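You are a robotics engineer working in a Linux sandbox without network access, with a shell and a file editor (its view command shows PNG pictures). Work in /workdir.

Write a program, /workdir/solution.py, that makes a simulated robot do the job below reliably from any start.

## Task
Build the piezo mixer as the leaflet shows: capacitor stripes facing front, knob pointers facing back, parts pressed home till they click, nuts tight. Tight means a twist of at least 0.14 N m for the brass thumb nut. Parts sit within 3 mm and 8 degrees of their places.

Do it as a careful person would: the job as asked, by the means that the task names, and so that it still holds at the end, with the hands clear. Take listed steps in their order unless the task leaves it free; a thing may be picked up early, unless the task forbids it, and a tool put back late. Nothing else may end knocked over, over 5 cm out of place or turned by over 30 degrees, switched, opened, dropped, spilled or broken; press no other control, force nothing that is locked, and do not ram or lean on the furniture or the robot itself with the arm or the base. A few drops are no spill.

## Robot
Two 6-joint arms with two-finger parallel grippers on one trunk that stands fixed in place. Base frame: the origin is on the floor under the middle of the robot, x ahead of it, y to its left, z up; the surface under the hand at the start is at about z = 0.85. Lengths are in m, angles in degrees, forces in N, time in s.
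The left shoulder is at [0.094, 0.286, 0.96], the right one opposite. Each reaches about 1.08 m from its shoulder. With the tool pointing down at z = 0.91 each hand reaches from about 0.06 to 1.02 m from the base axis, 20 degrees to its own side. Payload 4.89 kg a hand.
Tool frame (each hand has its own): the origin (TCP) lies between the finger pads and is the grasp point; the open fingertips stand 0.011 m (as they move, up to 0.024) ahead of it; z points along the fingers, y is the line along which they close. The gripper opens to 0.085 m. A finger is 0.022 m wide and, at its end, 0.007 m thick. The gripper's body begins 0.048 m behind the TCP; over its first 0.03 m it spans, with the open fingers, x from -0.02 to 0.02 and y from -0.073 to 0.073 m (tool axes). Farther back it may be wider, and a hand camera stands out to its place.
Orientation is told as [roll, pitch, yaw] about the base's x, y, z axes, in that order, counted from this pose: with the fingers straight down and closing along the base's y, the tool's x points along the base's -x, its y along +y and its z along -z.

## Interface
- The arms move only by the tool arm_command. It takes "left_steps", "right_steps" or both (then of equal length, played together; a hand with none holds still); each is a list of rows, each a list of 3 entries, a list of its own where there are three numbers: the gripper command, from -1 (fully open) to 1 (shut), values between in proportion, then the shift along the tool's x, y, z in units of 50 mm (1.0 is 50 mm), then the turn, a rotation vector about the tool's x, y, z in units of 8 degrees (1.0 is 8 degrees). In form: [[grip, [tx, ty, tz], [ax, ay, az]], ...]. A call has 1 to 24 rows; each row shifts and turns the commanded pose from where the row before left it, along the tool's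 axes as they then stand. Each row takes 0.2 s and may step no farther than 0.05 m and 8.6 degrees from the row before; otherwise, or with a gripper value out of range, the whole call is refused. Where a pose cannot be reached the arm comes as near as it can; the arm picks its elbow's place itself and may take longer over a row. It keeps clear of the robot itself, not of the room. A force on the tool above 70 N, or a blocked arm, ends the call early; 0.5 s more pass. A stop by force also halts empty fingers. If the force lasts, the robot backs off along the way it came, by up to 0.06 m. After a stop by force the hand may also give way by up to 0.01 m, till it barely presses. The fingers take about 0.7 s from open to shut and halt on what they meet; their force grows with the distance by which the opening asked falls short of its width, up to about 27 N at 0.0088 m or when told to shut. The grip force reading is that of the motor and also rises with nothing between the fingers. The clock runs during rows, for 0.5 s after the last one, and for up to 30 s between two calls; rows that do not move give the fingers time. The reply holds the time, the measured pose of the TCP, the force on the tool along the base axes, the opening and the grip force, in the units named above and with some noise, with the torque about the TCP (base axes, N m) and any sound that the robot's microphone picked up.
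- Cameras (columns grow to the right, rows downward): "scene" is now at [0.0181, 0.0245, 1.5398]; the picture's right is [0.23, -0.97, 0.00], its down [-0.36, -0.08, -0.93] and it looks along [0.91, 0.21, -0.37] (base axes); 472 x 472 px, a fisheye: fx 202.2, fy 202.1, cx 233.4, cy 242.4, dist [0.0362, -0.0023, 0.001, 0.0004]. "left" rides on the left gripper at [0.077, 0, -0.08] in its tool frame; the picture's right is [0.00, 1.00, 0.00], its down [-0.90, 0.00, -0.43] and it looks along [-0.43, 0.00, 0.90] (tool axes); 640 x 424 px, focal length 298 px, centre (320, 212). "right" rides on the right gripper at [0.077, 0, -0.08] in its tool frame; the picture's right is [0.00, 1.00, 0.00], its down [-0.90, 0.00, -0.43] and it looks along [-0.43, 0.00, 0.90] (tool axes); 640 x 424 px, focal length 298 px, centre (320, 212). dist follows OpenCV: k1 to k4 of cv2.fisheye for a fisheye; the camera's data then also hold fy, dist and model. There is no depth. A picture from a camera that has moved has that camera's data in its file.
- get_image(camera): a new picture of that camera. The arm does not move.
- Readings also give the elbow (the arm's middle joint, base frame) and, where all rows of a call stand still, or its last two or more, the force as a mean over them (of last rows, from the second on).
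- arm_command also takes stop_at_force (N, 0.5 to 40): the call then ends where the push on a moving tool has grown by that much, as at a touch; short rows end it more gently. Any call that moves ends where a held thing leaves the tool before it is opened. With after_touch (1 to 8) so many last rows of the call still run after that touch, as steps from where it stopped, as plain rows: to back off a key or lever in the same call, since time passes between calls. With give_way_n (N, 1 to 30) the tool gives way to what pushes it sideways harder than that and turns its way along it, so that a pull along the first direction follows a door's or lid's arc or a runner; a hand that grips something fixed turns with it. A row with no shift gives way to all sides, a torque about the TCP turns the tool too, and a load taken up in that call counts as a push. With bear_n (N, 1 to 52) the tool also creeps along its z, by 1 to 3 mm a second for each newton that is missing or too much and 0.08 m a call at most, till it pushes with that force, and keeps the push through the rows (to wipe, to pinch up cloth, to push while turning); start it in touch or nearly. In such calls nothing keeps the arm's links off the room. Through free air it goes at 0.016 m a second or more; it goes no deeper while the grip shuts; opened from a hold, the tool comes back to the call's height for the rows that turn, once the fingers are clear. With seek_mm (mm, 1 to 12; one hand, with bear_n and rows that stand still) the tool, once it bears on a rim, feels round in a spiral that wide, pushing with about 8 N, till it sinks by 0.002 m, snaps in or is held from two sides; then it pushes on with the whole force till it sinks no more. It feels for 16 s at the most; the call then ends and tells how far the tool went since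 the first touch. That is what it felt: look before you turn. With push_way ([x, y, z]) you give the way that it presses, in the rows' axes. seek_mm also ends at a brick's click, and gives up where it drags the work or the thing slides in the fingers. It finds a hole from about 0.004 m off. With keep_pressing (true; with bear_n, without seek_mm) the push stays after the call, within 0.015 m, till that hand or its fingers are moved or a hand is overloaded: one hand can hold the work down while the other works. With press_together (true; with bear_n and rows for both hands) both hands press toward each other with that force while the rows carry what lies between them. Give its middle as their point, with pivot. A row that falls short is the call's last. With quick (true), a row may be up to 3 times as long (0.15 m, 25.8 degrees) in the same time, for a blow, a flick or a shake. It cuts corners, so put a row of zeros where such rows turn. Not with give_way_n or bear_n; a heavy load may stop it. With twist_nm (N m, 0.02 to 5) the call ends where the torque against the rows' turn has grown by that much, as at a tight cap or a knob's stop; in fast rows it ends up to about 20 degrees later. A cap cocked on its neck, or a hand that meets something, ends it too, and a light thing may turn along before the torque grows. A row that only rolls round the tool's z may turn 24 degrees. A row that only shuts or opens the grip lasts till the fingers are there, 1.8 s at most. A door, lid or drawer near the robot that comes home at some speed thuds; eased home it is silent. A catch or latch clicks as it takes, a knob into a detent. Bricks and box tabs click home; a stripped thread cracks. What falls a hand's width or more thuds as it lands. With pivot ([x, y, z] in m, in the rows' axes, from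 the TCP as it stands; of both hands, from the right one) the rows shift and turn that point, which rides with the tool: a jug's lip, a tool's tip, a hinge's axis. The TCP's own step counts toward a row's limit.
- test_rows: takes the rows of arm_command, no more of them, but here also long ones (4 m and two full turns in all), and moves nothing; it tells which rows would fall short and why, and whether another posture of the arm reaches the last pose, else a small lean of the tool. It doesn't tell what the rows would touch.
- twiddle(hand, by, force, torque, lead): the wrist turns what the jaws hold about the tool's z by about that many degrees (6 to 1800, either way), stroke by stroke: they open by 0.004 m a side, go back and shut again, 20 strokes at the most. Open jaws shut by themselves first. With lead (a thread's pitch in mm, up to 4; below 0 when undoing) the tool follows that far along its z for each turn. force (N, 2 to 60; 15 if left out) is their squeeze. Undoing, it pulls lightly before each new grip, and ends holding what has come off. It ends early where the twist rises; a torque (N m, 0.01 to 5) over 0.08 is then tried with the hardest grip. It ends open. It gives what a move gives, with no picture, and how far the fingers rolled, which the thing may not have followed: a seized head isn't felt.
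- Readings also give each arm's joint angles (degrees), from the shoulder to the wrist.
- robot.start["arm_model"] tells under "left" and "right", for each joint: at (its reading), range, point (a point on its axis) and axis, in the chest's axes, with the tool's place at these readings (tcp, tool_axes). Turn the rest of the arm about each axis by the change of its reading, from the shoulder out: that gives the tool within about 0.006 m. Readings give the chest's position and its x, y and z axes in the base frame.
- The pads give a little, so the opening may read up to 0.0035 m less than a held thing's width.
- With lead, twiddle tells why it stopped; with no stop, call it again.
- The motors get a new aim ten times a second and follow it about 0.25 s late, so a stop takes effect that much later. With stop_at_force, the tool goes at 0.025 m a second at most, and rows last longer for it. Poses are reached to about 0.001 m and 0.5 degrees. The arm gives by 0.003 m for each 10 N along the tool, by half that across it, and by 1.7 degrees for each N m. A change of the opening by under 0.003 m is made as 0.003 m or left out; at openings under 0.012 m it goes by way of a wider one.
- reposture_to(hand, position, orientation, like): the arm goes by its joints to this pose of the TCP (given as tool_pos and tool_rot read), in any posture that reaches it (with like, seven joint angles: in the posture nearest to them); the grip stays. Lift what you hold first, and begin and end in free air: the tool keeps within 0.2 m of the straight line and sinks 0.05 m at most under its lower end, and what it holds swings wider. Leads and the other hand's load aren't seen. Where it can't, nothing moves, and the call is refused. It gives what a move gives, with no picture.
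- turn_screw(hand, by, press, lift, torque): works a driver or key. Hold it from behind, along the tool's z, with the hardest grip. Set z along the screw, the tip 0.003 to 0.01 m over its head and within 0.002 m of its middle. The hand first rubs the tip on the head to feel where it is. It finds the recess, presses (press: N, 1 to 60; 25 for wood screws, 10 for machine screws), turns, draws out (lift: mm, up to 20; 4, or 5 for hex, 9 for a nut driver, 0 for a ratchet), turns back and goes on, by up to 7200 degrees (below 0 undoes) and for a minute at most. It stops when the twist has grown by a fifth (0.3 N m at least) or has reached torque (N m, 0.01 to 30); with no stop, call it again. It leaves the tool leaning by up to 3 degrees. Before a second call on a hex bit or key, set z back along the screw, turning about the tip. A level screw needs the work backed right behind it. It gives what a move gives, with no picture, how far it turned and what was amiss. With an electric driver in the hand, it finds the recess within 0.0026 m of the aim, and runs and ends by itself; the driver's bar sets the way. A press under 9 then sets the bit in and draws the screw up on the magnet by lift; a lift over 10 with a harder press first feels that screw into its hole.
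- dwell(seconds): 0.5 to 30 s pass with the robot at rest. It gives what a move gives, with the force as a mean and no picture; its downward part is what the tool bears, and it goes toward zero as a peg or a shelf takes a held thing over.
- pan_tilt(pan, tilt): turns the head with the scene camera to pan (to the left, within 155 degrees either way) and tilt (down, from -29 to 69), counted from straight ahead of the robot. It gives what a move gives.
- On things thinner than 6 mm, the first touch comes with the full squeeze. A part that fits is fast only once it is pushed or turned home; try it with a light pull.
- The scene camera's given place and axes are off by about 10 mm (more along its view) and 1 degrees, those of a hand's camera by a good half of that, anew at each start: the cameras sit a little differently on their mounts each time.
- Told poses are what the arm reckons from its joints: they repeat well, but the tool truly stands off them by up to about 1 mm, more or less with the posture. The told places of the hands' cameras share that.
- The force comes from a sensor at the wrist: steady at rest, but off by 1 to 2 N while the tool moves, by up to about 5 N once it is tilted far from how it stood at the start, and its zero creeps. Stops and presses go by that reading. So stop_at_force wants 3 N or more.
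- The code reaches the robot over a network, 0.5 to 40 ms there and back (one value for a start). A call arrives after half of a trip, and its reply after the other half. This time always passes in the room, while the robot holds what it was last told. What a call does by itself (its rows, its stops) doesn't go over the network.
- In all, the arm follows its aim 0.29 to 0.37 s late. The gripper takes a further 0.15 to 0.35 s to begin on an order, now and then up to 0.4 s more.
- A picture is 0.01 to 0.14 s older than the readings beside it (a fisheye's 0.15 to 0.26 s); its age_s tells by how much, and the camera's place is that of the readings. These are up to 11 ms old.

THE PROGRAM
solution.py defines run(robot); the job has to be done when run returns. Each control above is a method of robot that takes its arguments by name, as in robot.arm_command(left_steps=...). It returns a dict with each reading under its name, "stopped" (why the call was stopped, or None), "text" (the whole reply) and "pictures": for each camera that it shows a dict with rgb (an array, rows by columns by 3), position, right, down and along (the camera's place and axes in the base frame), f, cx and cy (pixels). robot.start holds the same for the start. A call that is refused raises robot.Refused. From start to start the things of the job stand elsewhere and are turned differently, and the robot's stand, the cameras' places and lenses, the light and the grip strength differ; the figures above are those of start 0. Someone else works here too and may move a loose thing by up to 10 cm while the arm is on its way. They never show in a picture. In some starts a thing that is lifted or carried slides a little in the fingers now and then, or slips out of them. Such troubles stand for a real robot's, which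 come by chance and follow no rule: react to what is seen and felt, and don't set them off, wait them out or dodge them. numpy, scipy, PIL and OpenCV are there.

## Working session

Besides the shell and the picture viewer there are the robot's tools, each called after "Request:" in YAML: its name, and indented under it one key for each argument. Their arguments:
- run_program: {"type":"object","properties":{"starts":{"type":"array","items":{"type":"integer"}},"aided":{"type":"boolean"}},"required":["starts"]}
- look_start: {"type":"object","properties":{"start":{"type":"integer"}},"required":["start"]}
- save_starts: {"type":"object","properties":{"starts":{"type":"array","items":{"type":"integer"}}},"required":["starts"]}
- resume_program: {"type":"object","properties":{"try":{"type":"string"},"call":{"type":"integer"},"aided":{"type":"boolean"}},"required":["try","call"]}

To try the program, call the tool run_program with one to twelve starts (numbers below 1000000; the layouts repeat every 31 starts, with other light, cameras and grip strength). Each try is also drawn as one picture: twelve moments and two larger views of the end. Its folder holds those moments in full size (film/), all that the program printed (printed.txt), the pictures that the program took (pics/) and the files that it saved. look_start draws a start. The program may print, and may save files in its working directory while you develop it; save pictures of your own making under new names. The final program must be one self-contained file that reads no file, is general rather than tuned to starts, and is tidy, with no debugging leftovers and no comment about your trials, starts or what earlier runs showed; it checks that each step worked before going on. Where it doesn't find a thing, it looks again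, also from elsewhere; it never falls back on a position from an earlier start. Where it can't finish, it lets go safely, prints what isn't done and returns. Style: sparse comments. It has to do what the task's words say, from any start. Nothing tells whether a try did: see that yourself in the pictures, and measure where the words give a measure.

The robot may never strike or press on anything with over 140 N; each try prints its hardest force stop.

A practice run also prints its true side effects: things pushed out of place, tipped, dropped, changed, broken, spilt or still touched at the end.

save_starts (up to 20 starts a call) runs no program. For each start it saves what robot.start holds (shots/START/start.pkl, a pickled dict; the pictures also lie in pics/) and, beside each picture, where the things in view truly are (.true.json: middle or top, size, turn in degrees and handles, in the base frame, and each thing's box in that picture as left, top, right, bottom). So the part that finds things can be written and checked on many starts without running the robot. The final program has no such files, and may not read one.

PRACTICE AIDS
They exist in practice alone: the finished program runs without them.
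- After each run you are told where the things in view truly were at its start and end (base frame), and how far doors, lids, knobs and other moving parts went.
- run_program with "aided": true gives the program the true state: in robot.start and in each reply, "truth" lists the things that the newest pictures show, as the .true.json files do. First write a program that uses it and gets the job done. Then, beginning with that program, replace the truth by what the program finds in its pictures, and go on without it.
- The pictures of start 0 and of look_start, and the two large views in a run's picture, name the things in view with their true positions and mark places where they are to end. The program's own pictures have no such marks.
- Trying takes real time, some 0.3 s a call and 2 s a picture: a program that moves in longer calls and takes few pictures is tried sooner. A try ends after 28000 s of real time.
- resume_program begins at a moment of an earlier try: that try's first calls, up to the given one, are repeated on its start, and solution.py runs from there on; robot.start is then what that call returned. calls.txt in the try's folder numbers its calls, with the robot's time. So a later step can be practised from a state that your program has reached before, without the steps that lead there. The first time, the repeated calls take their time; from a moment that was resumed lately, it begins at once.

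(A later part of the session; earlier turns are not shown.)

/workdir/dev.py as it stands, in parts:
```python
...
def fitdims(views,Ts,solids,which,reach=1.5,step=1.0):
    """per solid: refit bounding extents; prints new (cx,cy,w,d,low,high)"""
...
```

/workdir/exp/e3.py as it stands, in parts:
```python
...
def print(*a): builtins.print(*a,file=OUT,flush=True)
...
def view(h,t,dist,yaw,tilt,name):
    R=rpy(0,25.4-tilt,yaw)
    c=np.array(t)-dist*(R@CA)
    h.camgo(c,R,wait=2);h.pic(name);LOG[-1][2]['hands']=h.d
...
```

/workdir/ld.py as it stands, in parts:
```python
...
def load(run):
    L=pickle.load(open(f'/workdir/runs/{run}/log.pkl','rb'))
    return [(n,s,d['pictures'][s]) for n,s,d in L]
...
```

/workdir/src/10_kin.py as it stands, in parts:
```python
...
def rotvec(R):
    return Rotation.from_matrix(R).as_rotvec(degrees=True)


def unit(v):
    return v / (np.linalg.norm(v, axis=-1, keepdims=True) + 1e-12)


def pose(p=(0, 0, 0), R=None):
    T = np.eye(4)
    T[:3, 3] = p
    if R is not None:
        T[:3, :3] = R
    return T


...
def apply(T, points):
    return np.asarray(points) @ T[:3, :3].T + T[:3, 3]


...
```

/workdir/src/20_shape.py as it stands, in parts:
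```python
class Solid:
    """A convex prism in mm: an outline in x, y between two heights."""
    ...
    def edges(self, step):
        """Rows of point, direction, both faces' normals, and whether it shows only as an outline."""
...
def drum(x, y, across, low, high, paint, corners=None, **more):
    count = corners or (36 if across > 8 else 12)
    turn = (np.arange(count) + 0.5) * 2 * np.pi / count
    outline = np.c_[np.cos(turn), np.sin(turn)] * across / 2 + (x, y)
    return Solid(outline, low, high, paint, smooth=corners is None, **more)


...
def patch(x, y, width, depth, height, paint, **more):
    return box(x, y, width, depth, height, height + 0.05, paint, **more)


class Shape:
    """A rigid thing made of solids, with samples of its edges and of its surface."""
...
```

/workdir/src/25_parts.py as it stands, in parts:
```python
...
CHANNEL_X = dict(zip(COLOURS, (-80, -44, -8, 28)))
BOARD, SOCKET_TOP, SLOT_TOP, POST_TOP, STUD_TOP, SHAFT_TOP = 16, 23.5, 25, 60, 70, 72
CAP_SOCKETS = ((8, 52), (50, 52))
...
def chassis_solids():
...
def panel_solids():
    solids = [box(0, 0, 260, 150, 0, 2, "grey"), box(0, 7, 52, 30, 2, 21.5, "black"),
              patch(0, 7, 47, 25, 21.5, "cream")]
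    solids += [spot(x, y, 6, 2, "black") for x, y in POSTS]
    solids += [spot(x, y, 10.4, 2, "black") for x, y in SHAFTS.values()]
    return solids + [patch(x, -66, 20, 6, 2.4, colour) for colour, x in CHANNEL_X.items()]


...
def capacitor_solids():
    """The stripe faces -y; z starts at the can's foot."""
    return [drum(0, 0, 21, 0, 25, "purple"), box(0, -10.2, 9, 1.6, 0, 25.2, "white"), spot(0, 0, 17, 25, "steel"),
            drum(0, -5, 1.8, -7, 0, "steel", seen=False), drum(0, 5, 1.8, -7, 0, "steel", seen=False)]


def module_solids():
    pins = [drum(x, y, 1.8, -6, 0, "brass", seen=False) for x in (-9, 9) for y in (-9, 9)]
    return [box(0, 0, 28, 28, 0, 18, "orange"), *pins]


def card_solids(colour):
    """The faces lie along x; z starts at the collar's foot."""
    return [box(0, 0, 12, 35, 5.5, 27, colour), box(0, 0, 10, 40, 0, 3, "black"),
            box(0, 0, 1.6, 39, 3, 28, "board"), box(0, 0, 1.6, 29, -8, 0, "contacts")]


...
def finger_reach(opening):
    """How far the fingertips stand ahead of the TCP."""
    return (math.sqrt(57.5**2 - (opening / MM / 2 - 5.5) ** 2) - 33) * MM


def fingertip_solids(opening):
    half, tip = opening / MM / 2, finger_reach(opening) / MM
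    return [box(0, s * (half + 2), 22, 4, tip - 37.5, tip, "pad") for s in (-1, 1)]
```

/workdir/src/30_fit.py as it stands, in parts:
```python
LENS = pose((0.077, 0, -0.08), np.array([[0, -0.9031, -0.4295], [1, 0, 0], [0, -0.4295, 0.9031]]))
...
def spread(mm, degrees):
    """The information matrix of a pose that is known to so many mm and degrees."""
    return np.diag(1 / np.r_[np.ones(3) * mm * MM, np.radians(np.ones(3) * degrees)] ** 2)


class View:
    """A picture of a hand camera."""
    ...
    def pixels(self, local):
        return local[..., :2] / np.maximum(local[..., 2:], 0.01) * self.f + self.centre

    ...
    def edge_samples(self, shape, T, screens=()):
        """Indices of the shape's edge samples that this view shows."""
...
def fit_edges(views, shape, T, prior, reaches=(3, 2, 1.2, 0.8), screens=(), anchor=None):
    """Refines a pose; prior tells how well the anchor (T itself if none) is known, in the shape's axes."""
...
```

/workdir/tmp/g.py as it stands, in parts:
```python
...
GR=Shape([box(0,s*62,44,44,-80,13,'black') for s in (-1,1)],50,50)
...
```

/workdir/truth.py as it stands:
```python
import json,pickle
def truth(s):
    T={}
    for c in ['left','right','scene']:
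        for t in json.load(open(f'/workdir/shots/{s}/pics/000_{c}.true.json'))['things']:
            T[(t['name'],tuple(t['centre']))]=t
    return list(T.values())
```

View /workdir/tmp/a.png

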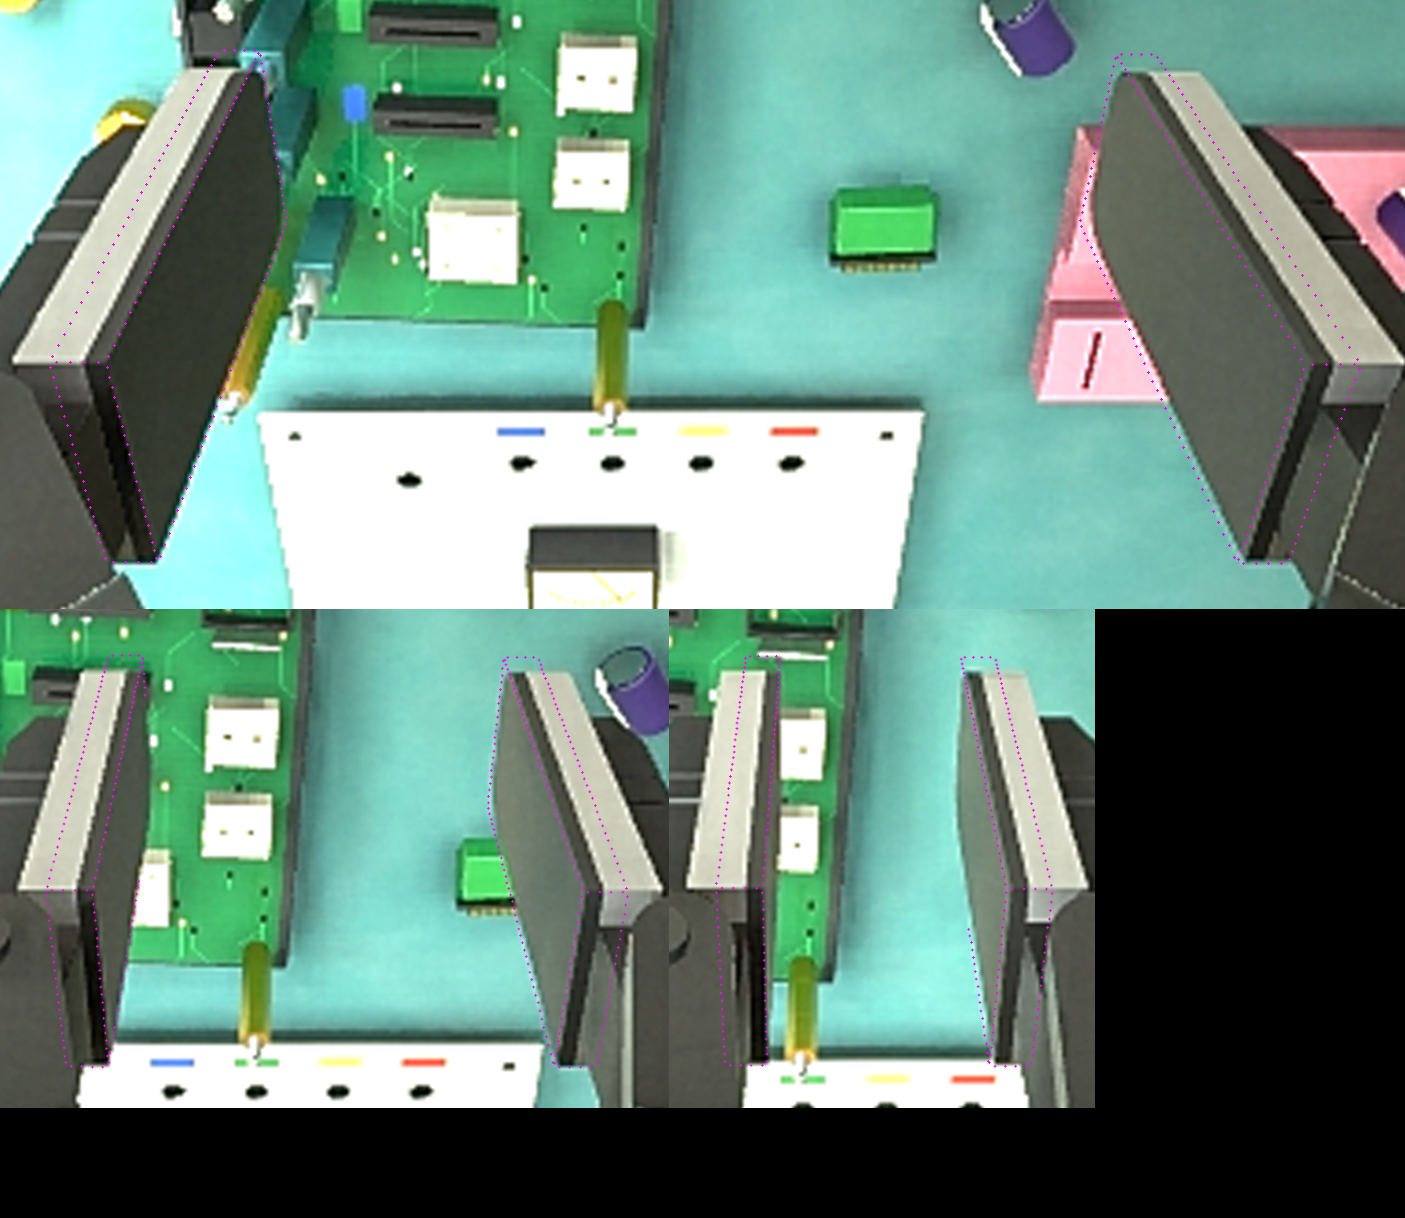

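```bash
cd /workdir; python3 - <<'E'
s=open('src/25_parts.py').read()
s=s[:s.index('def fingertip_solids')]+'''def fingertip_solids(opening):
    half, tip = opening / MM / 2, finger_reach(opening) / MM
    corner = [(6 + 5 * math.cos(a), tip - 5 + 5 * math.sin(a)) for a in np.radians((0, 30, 60, 90))]
    outline = [(-11, tip - 37.5), (11, tip - 37.5), *corner, *[(-x, z) for x, z in corner[::-1]]]
    upright = pose(R=rot(EX, 90))
    layers = ((half, half + 1.4), (half + 1.4, half + 6.6))
    return [Solid(outline, *sorted((s * a, s * b)), "pad", smooth=True, at=upright) for s in (-1, 1) for a, b in layers]
'''
s=s.replace('16, 23.5, 25, 60, 70, 72','16, 23.6, 25, 58.5, 69.5, 71.5').replace('box(0, 7, 52, 30, 2, 21.5','box(0, 6.5, 52, 29.4, 2, 21.7').replace('patch(0, 7, 47, 25, 21.5','patch(0, 6.5, 47, 25, 21.7')
s=s.replace('box(0, 0, 260, 150, 0, 2, "grey")','box(0, 0, 260.5, 150.3, 0.4, 2, "grey")').replace('10.4, 2,','10.6, 2,')
s=s.replace('box(0, 0, 28, 28, 0, 18, "orange")','box(0, 0, 27.8, 27.8, 0, 16.3, "orange")').replace('1.8, -6, 0','1.8, -7, 0')
s=s.replace('box(0, 0, 12, 35, 5.5, 27, colour)','box(0, 0, 11.6, 34, 5.9, 27.2, colour)').replace('1.6, 39, 3, 28','1.6, 38.3, 3, 27.5').replace('1.6, 29, -8','1.4, 29.3, -7.8')
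s=s.replace('drum(0, 0, 21, 0, 25, "purple"), box(0, -10.2, 9, 1.6, 0, 25.2, "white")','drum(0, 0, 21.3, 0, 24.6, "purple"), box(0, -9.8, 9.3, 2.2, 0.3, 25.3, "white")')
open('src/25_parts.py','w').write(s)
E
cat >> src/30_fit.py <<'E'


def rough_mount(view, tips):
    """The shift of a camera on its mount that lays the fingertips' edges on those in its picture."""
    tool = view.told @ inv(LENS)
    index = view.edge_samples(tips, tool)[::2]
    local = apply(inv(LENS), tips.edges[index, :3])
    along = unit(view.pixels(local + 1e-4 * tips.edges[index, 3:6] @ LENS[:3, :3]) - view.pixels(local))
    grey = cv2.GaussianBlur(np.log(view.rgb.mean(2) + 20), (0, 0), 1.0)
    gradient = np.dstack([cv2.Sobel(grey, -1, 1, 0), cv2.Sobel(grey, -1, 0, 1)]) / 8
    gradient /= np.linalg.norm(gradient, axis=2, keepdims=True) + 0.03
    best = np.zeros(3)
    for reach, step in ((15, 1.0), (1, 0.25)):
        axis = np.arange(-reach, reach + step, step) * MM
        shifts = best + np.stack(np.meshgrid(axis, axis, axis), -1).reshape(-1, 3)
        px = view.pixels(local - shifts[:, None]).astype(np.float32)
        found = cv2.remap(gradient, px, None, cv2.INTER_LINEAR)
        best = shifts[np.abs(dot(found, along[:, ::-1] * (1, -1))).mean(1).argmax()]
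    return pose(best)
E
cat > tmp/g2.py <<'E'
__name__='x';exec(open('/workdir/tmp/g.py').read())
from truth import truth
M=np.load('tmp/M0.npy');ims=[]
R=pickle.load(open('runs/005_start0/log.pkl','rb'))
def fcal(p,w,M=None):
    sh=Shape(fingertip_solids(w),1,20);v=View(p,np.eye(4));tool=v.told@inv(LENS)
    v.mount=rough_mount(v,sh) if M is None else M
    T,q=fit_edges([v],sh,tool,spread(10,.7),(2,1.2,.8))
    return inv(v.told)@tool@inv(T)@v.camera,q
print(M[:3,3]/MM,rotvec(M[:3,:3]))
for i in (19,20,21,22):
    w=R[i][2]['hands']['left_gripper_width'];m,q=fcal(L2[i][2],w)
    X=LENS@M@inv(m)@inv(LENS)
    print(w,m[:3,3]/MM,rotvec(m[:3,:3]),q,'tip err',(apply(X,(0,0,.03))-(0,0,.03))/MM)
    S=fingertip_solids(w);v=View(L2[i][2],M)
    if i in(19,22): fitdims([v],[v.told@inv(LENS)],S,range(4))
ch=Shape(chassis_solids(),1.5,20);MS={}
for s in range(31):
    d=pickle.load(open(f'shots/{s}/start.pkl','rb'));t=truth(s)[0];o=''
    for h in SIDE:
        m,q=fcal(d['pictures'][h],d[h+'_gripper_width']);MS[s,h]=m
        v=View(d['pictures'][h],m);v.screens=[(GR,v.told@inv(LENS))];T=pose((*t['centre'][:2],.85),rot(EZ,t['yaw']))
        T2,q2=fit_edges([v],ch,T,spread([9,9,.01],[.01,.01,3]),(4,3,2,1))
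        o+=f"{m[:3,3]/MM} {rotvec(m[:3,:3])} {q:.2f} ch {((T2-T)[:2,3]/MM).round(1)} {q2:.2f} | "
    print(s,o)
pickle.dump(MS,open('tmp/ms.pkl','wb'))
E
time python3 tmp/g2.py
```

```text
[-5.12 -0.24 -8.05] [ 0.17  0.48 -0.33]
0.0852 [-5.35  0.01 -7.2 ] [ 0.07  0.52 -0.25] 0.8113891972989998 tip err [ 0.78  0.17 -0.5 ]
0 pad c [ 0.3 -7.8] s [22.  37.7] z -44.6 -43.0 n 148
1 pad c [ 0.3 -7.8] s [22.2 37.6] z -49.6 -44.6 n 91
2 pad c [ 0.1 -7.8] s [22.  37.6] z 42.6 44.2 n 141
3 pad c [ 0.1 -7.8] s [22.2 37.8] z 44.1 49.2 n 85
0.0643 [-5.42  0.01 -7.2 ] [ 0.08  0.55 -0.28] 0.7989206234650593 tip err [ 0.75  0.16 -0.53]
0.0424 [-5.45  0.08 -7.25] [ 0.15  0.58 -0.23] 0.7823471364589147 tip err [ 0.67  0.12 -0.54]
0.0211 [-5.07  0.23 -5.86] [ 0.12  0.42 -0.17] 0.7663753318234544 tip err [ 1.46  0.15 -1.71]
0 pad c [0.1 5.5] s [21.9 37.6] z -12.5 -11.0 n 125
1 pad c [0.2 5.5] s [22.4 37.5] z -17.6 -12.5 n 83
2 pad c [0.  5.6] s [22.  37.3] z 10.4 12.0 n 76
3 pad c [0.1 5.6] s [22.3 37.5] z 12.0 17.1 n 88
0 [-5.46  0.05 -7.2 ] [ 0.09  0.56 -0.28] 0.83 ch [2.  0.5] 0.76 | [0.68 0.34 8.74] [ 0.5   0.31 -0.02] 0.74 ch [ 1. -1.] 0.45 | 
1 [ 1.78  1.18 -7.77] [-0.03  0.49  0.32] 0.78 ch [0.5 1.1] 0.69 | [-2.61 -2.03 11.75] [ 0.14 -0.26 -0.04] 0.83 ch [3.1 0.7] 0.63 | 
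2 [ 0.3   5.15 -8.03] [-0.1   0.47  0.16] 0.75 ch [-0.4 -3. ] 0.60 | [ 1.58 -1.83 -3.08] [-0.01  0.2  -0.3 ] 0.81 ch [1.9 3.9] 0.74 | 
3 [ 0.56 -2.68  8.79] [-0.15  0.32 -0.07] 0.82 ch [1.5 0.8] 0.68 | [ 0.76  5.6  -6.99] [ 0.19  0.41 -0.23] 0.76 ch [4.5 0.8] 0.72 | 
4 [-1.43 -3.79 -4.17] [ 0.22  0.43 -0.22] 0.82 ch [2.4 0.6] 0.75 | [-4.6  -2.4   7.39] [ 0.18 -0.48  0.09] 0.79 ch [ 2.  -0.5] 0.67 | 
5 [ 2.71 -0.22 -3.89] [-0.22  0.7  -0.17] 0.80 ch [ 0.5 -0.1] 0.68 | [-1.7  -5.27  4.07] [-0.02 -0.3   0.29] 0.82 ch [2.9 3.8] 0.66 | 
6 [ 3.57 -3.39  3.65] [ 0.15  0.22 -0.16] 0.83 ch [ 0.9 -1. ] 0.70 | [-4.16  4.2   1.42] [ 0.03 -0.14  0.41] 0.78 ch [0.6 1.4] 0.64 | 
7 [  4.81  -0.8  -13.85] [ 0.04 -0.08  0.1 ] 0.77 ch [0.3 1. ] 0.63 | [0.13 5.43 2.89] [-0.52 -0.63  0.13] 0.76 ch [-0.2 -2.8] 0.43 | 
8 [ 5.76  6.93 -1.58] [-0.92  0.37 -0.23] 0.62 ch [-2.6 -0.4] 0.41 | [ 3.73  5.27 -9.96] [-0.2   0.29 -0.18] 0.72 ch [0.6 5. ] 0.53 | 
9 [ 0.85  0.61 -4.61] [ 0.68 -0.3   0.2 ] 0.68 ch [4.6 2.7] 0.49 | [-1.44 -3.86  1.13] [-0.09  0.27  0.11] 0.75 ch [1.6 1.2] 0.49 | 
10 [-3.16  2.97  5.32] [0.07 0.12 0.43] 0.77 ch [ 1.9 -0.9] 0.55 | [-1.06 -2.16 -5.1 ] [ 0.21 -0.57  0.05] 0.76 ch [1.1 0.2] 0.59 | 
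11 [ 2.05 -1.96  6.26] [ 0.32  0.05 -0.13] 0.73 ch [-0.8 -1.3] 0.55 | [-4.76  0.59 -0.68] [-0.   -0.53  0.06] 0.76 ch [1.2 2.2] 0.57 | 
12 [-1.55  3.91  4.82] [-0.01  0.18  0.08] 0.81 ch [ 2.  -0.3] 0.67 | [1.54 6.35 1.56] [ 0.28 -0.21 -0.57] 0.70 ch [ 4. -1.] 0.61 | 
13 [ 7.5  -1.12  7.03] [-0.39  0.32 -0.05] 0.82 ch [-1.2  0.2] 0.79 | [-4.06 -2.33 -1.92] [ 0.01  0.2  -0.65] 0.68 ch [0.7 3.2] 0.50 | 
14 [-3.35  2.45 -1.87] [-0.58 -0.37  0.06] 0.77 ch [ 1.6 -0.8] 0.62 | [-2.25 -0.21  1.44] [0.33 0.1  0.06] 0.78 ch [3.7 2.3] 0.45 | 
15 [ 4.19  0.   -1.68] [ 0.23 -0.1  -0.07] 0.73 ch [ 3.4 -1.9] 0.57 | [-0.    1.16 -4.11] [-0.25  0.02 -0.01] 0.72 ch [-0.1  1. ] 0.55 | 
16 [ 2.94  3.22 -3.77] [ 0.13 -0.52 -0.28] 0.80 ch [ 1.  -1.5] 0.69 | [-4.57  4.18  1.27] [-0.67  0.39 -0.35] 0.69 ch [2.1 1.1] 0.51 | 
17 [ 5.12  7.33 -1.31] [-0.05 -0.74  0.22] 0.78 ch [ 1.6 -0.7] 0.68 | [-0.21 -0.52 -3.63] [0.1  0.27 0.29] 0.76 ch [1.1 2.8] 0.57 | 
18 [-2.11 -0.73  5.15] [0.52 0.16 0.37] 0.80 ch [ 1.1 -1.5] 0.62 | [-3.03 -3.54  3.89] [ 0.4   0.37 -0.09] 0.72 ch [2.6 0.9] 0.57 | 
19 [ 6.67 -4.09  7.88] [-0.24  0.61 -0.65] 0.78 ch [ 2.9 -1.5] 0.66 | [ 4.16 -2.79  0.56] [0.09 0.34 0.14] 0.73 ch [-0.   3.6] 0.49 | 
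20 [-2.73  1.42 -0.84] [ 0.1  -0.54  0.01] 0.75 ch [1.2 0.4] 0.62 | [-2.89 -2.86  4.  ] [-0.13  0.53  0.31] 0.78 ch [3.9 2.3] 0.60 | 
21 [ 0.14 -4.16 -1.93] [ 0.46  0.2  -0.2 ] 0.71 ch [3.3 0.3] 0.44 | [ 0.9  -0.29  7.53] [ 0.05 -0.24 -0.55] 0.78 ch [0. 0.] 0.00 | 
22 [-3.82 -1.32  4.03] [ 0.26 -0.1  -0.25] 0.74 ch [2.7 1. ] 0.48 | [3.73 5.42 9.26] [-0.08 -0.34  0.07] 0.78 ch [2.1 2.3] 0.69 | 
23 [-3.55 -0.09  0.95] [-0.19 -0.41 -0.27] 0.76 ch [-0.2 -0.1] 0.64 | [-0.18 -0.91 -1.55] [-0.22  0.51 -0.61] 0.81 ch [2.7 0.7] 0.75 | 
24 [-1.92  3.29 12.36] [-0.14 -0.   -0.13] 0.80 ch [ 1.2 -1.8] 0.64 | [-5.11  5.56  4.47] [ 0.22 -0.34  0.12] 0.73 ch [0.9 1.9] 0.57 | 
25 [ 4.53 -1.92 -2.87] [ 0.24 -0.33  0.51] 0.78 ch [-0.3  0.6] 0.68 | [-0.24 -4.25 -9.05] [ 0.21 -0.64 -0.09] 0.73 ch [1.1 1.4] 0.55 | 
26 [-7.75 -2.62  9.9 ] [ 0.25 -0.55  0.23] 0.86 ch [-0.3 -0.8] 0.77 | [-3.53 -7.86  0.72] [-0.53  0.32  0.61] 0.79 ch [2.5 3.2] 0.57 | 
27 [-1.53  1.85 -7.84] [-0.05 -0.33  0.23] 0.68 ch [-1.7  1. ] 0.54 | [-2.81 -4.51 -9.61] [ 0.3  -0.1   0.22] 0.73 ch [ 1.5 -0.8] 0.38 | 
28 [-7.92  7.16 -0.21] [ 0.65 -0.36 -0.13] 0.64 ch [0.4 0.5] 0.43 | [-3.05 -1.54  8.26] [-0.22  0.89 -0.48] 0.73 ch [3.3 2. ] 0.56 | 
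29 [-1.13 -3.3  -7.02] [ 0.16 -0.17 -0.05] 0.72 ch [ 0.4 -3. ] 0.60 | [-0.28 -1.71 -9.53] [-0.36 -0.02 -0.28] 0.76 ch [0.4 3.5] 0.68 | 
30 [ 7.3   6.59 -0.31] [-0.04 -0.43 -0.14] 0.81 ch [ 1.9 -1.5] 0.77 | [-0.23  2.3  -2.54] [-0.25 -0.32 -0.36] 0.75 ch [0.6 3.3] 0.53 | 
real	0m50.068s
user	0m43.782s
sys	0m8.686s
```

```bash
cd /workdir; ls; cat src/10_kin.py src/20_shape.py
```

```text
ba.py
dev.py
exp
ld.py
mont.py
pics
runs
shots
solution.py
src
start0
tmp
truth.py
import math

import cv2
import numpy as np
from scipy.spatial.transform import Rotation

MM = 0.001
EX, EY, EZ = np.eye(3)
DOWN = np.diag([-1.0, 1.0, -1.0])
SIDE = {"left": 1, "right": -1}
JOINT_LOW = np.array([-165, -90, 10, -60, 12, -171])
JOINT_HIGH = np.array([165, 107, 158, 268, 165, 171])


def rot(axis, degrees):
    return cv2.Rodrigues(np.asarray(axis, float) * math.radians(degrees))[0]


def rotvec(R):
    return Rotation.from_matrix(R).as_rotvec(degrees=True)


def unit(v):
    return v / (np.linalg.norm(v, axis=-1, keepdims=True) + 1e-12)


def pose(p=(0, 0, 0), R=None):
    T = np.eye(4)
    T[:3, 3] = p
    if R is not None:
        T[:3, :3] = R
    return T


def inv(T):
    return pose(-T[:3, :3].T @ T[:3, 3], T[:3, :3].T)


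def apply(T, points):
    return np.asarray(points) @ T[:3, :3].T + T[:3, 3]


def shifted(T, by):
    return pose(T[:3, 3] + by, T[:3, :3])


def dot(a, b):
    return (a * b).sum(-1)


def shoulder(side):
    return np.array([0.06, 0.42 * SIDE[side], 0.96])


def joints_for(side, T):
    """Joint angles (degrees) of tool poses, and whether each lies in range."""
    s = SIDE[side]
    T = np.asarray(T).reshape(-1, 4, 4)
    x, z = T[:, :3, 0], T[:, :3, 2]
    wrist = T[:, :3, 3] - 0.242 * z - shoulder(side)
    r = np.maximum(np.hypot(wrist[:, 0], wrist[:, 1]), 0.135)
    head = np.arctan2(wrist[:, 1], wrist[:, 0]) + s * np.arcsin(0.134 / r)
    out = np.stack([np.cos(head), np.sin(head), 0 * head], 1)
    across = np.cross(EZ, out)
    link = unit(np.cross(z, across))
    a, b = dot(wrist - 0.1 * link, out), (wrist - 0.1 * link)[:, 2]
    elbow = np.arccos(np.clip((a * a + b * b - 0.425**2 - 0.392**2) / (2 * 0.425 * 0.392), -1, 1))
    lift = np.arctan2(a, b) - np.arctan2(0.392 * np.sin(elbow), 0.425 + 0.392 * np.cos(elbow))
    bend = lift + elbow + np.pi / 2 - np.arctan2(dot(link, out), link[:, 2])
    bend = (bend + 1.35) % (2 * np.pi) - 1.35
    swing = np.pi / 2 + np.arcsin(np.clip(s * dot(z, across), -1, 1))
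    spin = s * np.arctan2(dot(np.cross(link, x), z), -dot(link, x))
    q = np.degrees(np.stack([-s * head, lift, elbow, bend, swing, spin], 1))
    return q, ((q > JOINT_LOW) & (q < JOINT_HIGH)).all(1) & (r > 0.2)


def chain(side, q):
    """Tool poses and the corner points of the arm at joint angles."""
    s = SIDE[side]
    q = np.radians(np.asarray(q, float).reshape(-1, 6))
    head = -s * q[:, 0]
    out = np.stack([np.cos(head), np.sin(head), 0 * head], 1)
    across = np.cross(EZ, out)

    def leaning(angle):
        return out * np.sin(angle)[:, None] + EZ * np.cos(angle)[:, None]

    inward = -s * across
    top = shoulder(side) + 0.138 * inward
    elbow = top + 0.425 * leaning(q[:, 1])
    fore = elbow - 0.131 * inward
    fore_end = fore + 0.392 * leaning(q[:, 1] + q[:, 2])
    knee = fore_end + 0.127 * inward
    link = leaning(q[:, 1] + q[:, 2] + np.pi / 2 - q[:, 3])
    wrist = knee + 0.1 * link
    z = np.cross(across, link) * np.sin(q[:, 4:5]) + inward * np.cos(q[:, 4:5])
    x = -link * np.cos(q[:, 5:]) + s * np.cross(z, link) * np.sin(q[:, 5:])
    T = np.tile(np.eye(4), (len(q), 1, 1))
    T[:, :3] = np.stack([x, np.cross(z, x), z, wrist + 0.242 * z], -1)
    return T, np.stack([top, elbow, fore, fore_end, knee, wrist], 1)


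class Solid:
    """A convex prism in mm: an outline in x, y between two heights."""

    def __init__(self, outline, low, high, paint, smooth=False, at=None, seen=True):
        self.outline, self.low, self.high = np.array(outline, float) * MM, low * MM, high * MM
        self.paint, self.smooth, self.seen = paint, smooth, seen
        self.at = np.eye(4) if at is None else at
        self.flat = high - low < 0.3

    def sides(self):
        a, b = self.outline, np.roll(self.outline, -1, 0)
        return a, b, unit(np.c_[b[:, 1] - a[:, 1], a[:, 0] - b[:, 0], 0 * a[:, 0]])

    def planes(self):
        a, _, n = self.sides()
        every = 3 if len(a) > 12 else 1
        normals = np.r_[n[::every], [EZ, -EZ]]
        offsets = np.r_[dot(n[:, :2], a)[::every] * (0.97 if every > 1 else 1), self.high, -self.low]
        if every > 1:
            offsets[:-2] += 0.03 * normals[:-2, :2] @ a.mean(0)
        normals = normals @ self.at[:3, :3].T
        planes = np.c_[normals, offsets + normals @ self.at[:3, 3]]
        return planes[np.arange(14) % len(planes)]

    def edges(self, step):
        """Rows of point, direction, both faces' normals, and whether it shows only as an outline."""
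        a, b, n = self.sides()
        rows = []

        def line(p, q, n1, n2, only_outline=False):
            count = max(1, round(np.linalg.norm(q - p) / step))
            for t in (np.arange(count) + 0.5) / count:
                rows.append(np.r_[p + t * (q - p), unit(q - p), n1, n2, only_outline])

        for i in range(len(a)):
            line(np.r_[a[i], self.high], np.r_[b[i], self.high], EZ, EZ if self.flat else n[i])
            if not self.flat:
                line(np.r_[b[i], self.low], np.r_[a[i], self.low], -EZ, n[i])
                line(np.r_[a[i], self.low], np.r_[a[i], self.high], n[i - 1], n[i], self.smooth)
        rows = np.array(rows)
        rows[:, :12] = (rows[:, :12].reshape(-1, 3) @ self.at[:3, :3].T).reshape(-1, 12)
        rows[:, :3] += self.at[:3, 3]
        return rows

    def skin(self, step):
        """Rows of point, normal and area that cover the surface."""
        a, b, n = self.sides()

        def spread(length):
            count = max(1, round(length / step))
            return (np.arange(count) + 0.5) / count

        rows = []
        if not self.flat:
            every = max(1, min(3, round(step / np.linalg.norm(b[0] - a[0])))) if len(a) > 12 else 1
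            for i in range(0, len(a), every):
                along, up = spread(np.linalg.norm(b[i] - a[i])), spread(self.high - self.low)
                area = every * np.linalg.norm(b[i] - a[i]) * (self.high - self.low) / len(along) / len(up)
                rows += [np.r_[a[i] + s * (b[i] - a[i]), self.low + t * (self.high - self.low), n[i], area]
                         for s in along for t in up]
        corner, size = a.min(0), np.ptp(a, axis=0)
        grid = np.array([corner + size * (s, t) for s in spread(size[0]) for t in spread(size[1])])
        area = size.prod() / len(grid)
        for p in grid[(grid @ n[:, :2].T <= dot(n[:, :2], a)).all(1)]:
            rows.append(np.r_[p, self.high, EZ, area])
            if not self.flat:
                rows.append(np.r_[p, self.low, -EZ, area])
        rows = np.array(rows)
        rows[:, :3], rows[:, 3:6] = apply(self.at, rows[:, :3]), rows[:, 3:6] @ self.at[:3, :3].T
        return rows


def box(x, y, width, depth, low, high, paint, **more):
    corners = np.array([(-1, -1), (1, -1), (1, 1), (-1, 1)]) * (width / 2, depth / 2)
    return Solid(corners + (x, y), low, high, paint, **more)


def drum(x, y, across, low, high, paint, corners=None, **more):
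    count = corners or (36 if across > 8 else 12)
    turn = (np.arange(count) + 0.5) * 2 * np.pi / count
    outline = np.c_[np.cos(turn), np.sin(turn)] * across / 2 + (x, y)
    return Solid(outline, low, high, paint, smooth=corners is None, **more)


def spot(x, y, across, height, paint):
    return drum(x, y, across, height, height + 0.05, paint)


def patch(x, y, width, depth, height, paint, **more):
    return box(x, y, width, depth, height, height + 0.05, paint, **more)


class Shape:
    """A rigid thing made of solids, with samples of its edges and of its surface."""

    def __init__(self, solids, edge_step=1.5, skin_step=3.0):
        self.solids = solids
        self.planes = np.array([s.planes() for s in solids if not s.flat], np.float32)
        edges = [s.edges(edge_step * MM) for s in solids if s.seen]
        self.edges = np.concatenate(edges or [np.zeros((0, 13))])
        self.edge_of = np.repeat([i for i, s in enumerate(solids) if s.seen], [len(e) for e in edges]).astype(int)
        outside = self.depth(self.edges[:, :3]) > -0.2 * MM
        self.edges, self.edge_of = self.edges[outside], self.edge_of[outside]
        skins = [s.skin(skin_step * MM) for s in solids]
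        skin_of = np.repeat(np.arange(len(solids)), [len(s) for s in skins])
        self.skin = np.concatenate(skins)
        above = self.skin[:, :3] + 0.02 * MM * self.skin[:, 3:6]
        outside = self.depth(above, np.array([s.planes() for s in solids], np.float32)) > 0
        self.skin, self.skin_of = self.skin[outside], skin_of[outside]
        self.points = self.skin[:, :3]

    def depth(self, points, planes=None):
        """Signed distance (never too large) from points to the shape."""
        planes = self.planes if planes is None else planes
        points = np.asarray(points, np.float32)
        nearest = np.full(points.shape[:-1], 1.0, np.float32)
        for p in planes:
            nearest = np.minimum(nearest, (points @ p[:, :3].T - p[:, 3]).max(-1))
        return nearest

    def hides(self, points, eye):
        """Whether the shape lies between each point and the eye."""
        rays = (eye - points).astype(np.float32)
        start = points.astype(np.float32) + unit(rays) * 0.4 * MM
        hidden = np.zeros(len(points), bool)
        for p in self.planes:
            speed = rays @ p[:, :3].T + 1e-12
            t = (p[:, 3] - 0.05 * MM - start @ p[:, :3].T) / speed
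            enter = np.where(speed < 0, t, 0).max(1)
            hidden |= enter < np.where(speed > 0, t, 1).min(1)
        return hidden
```

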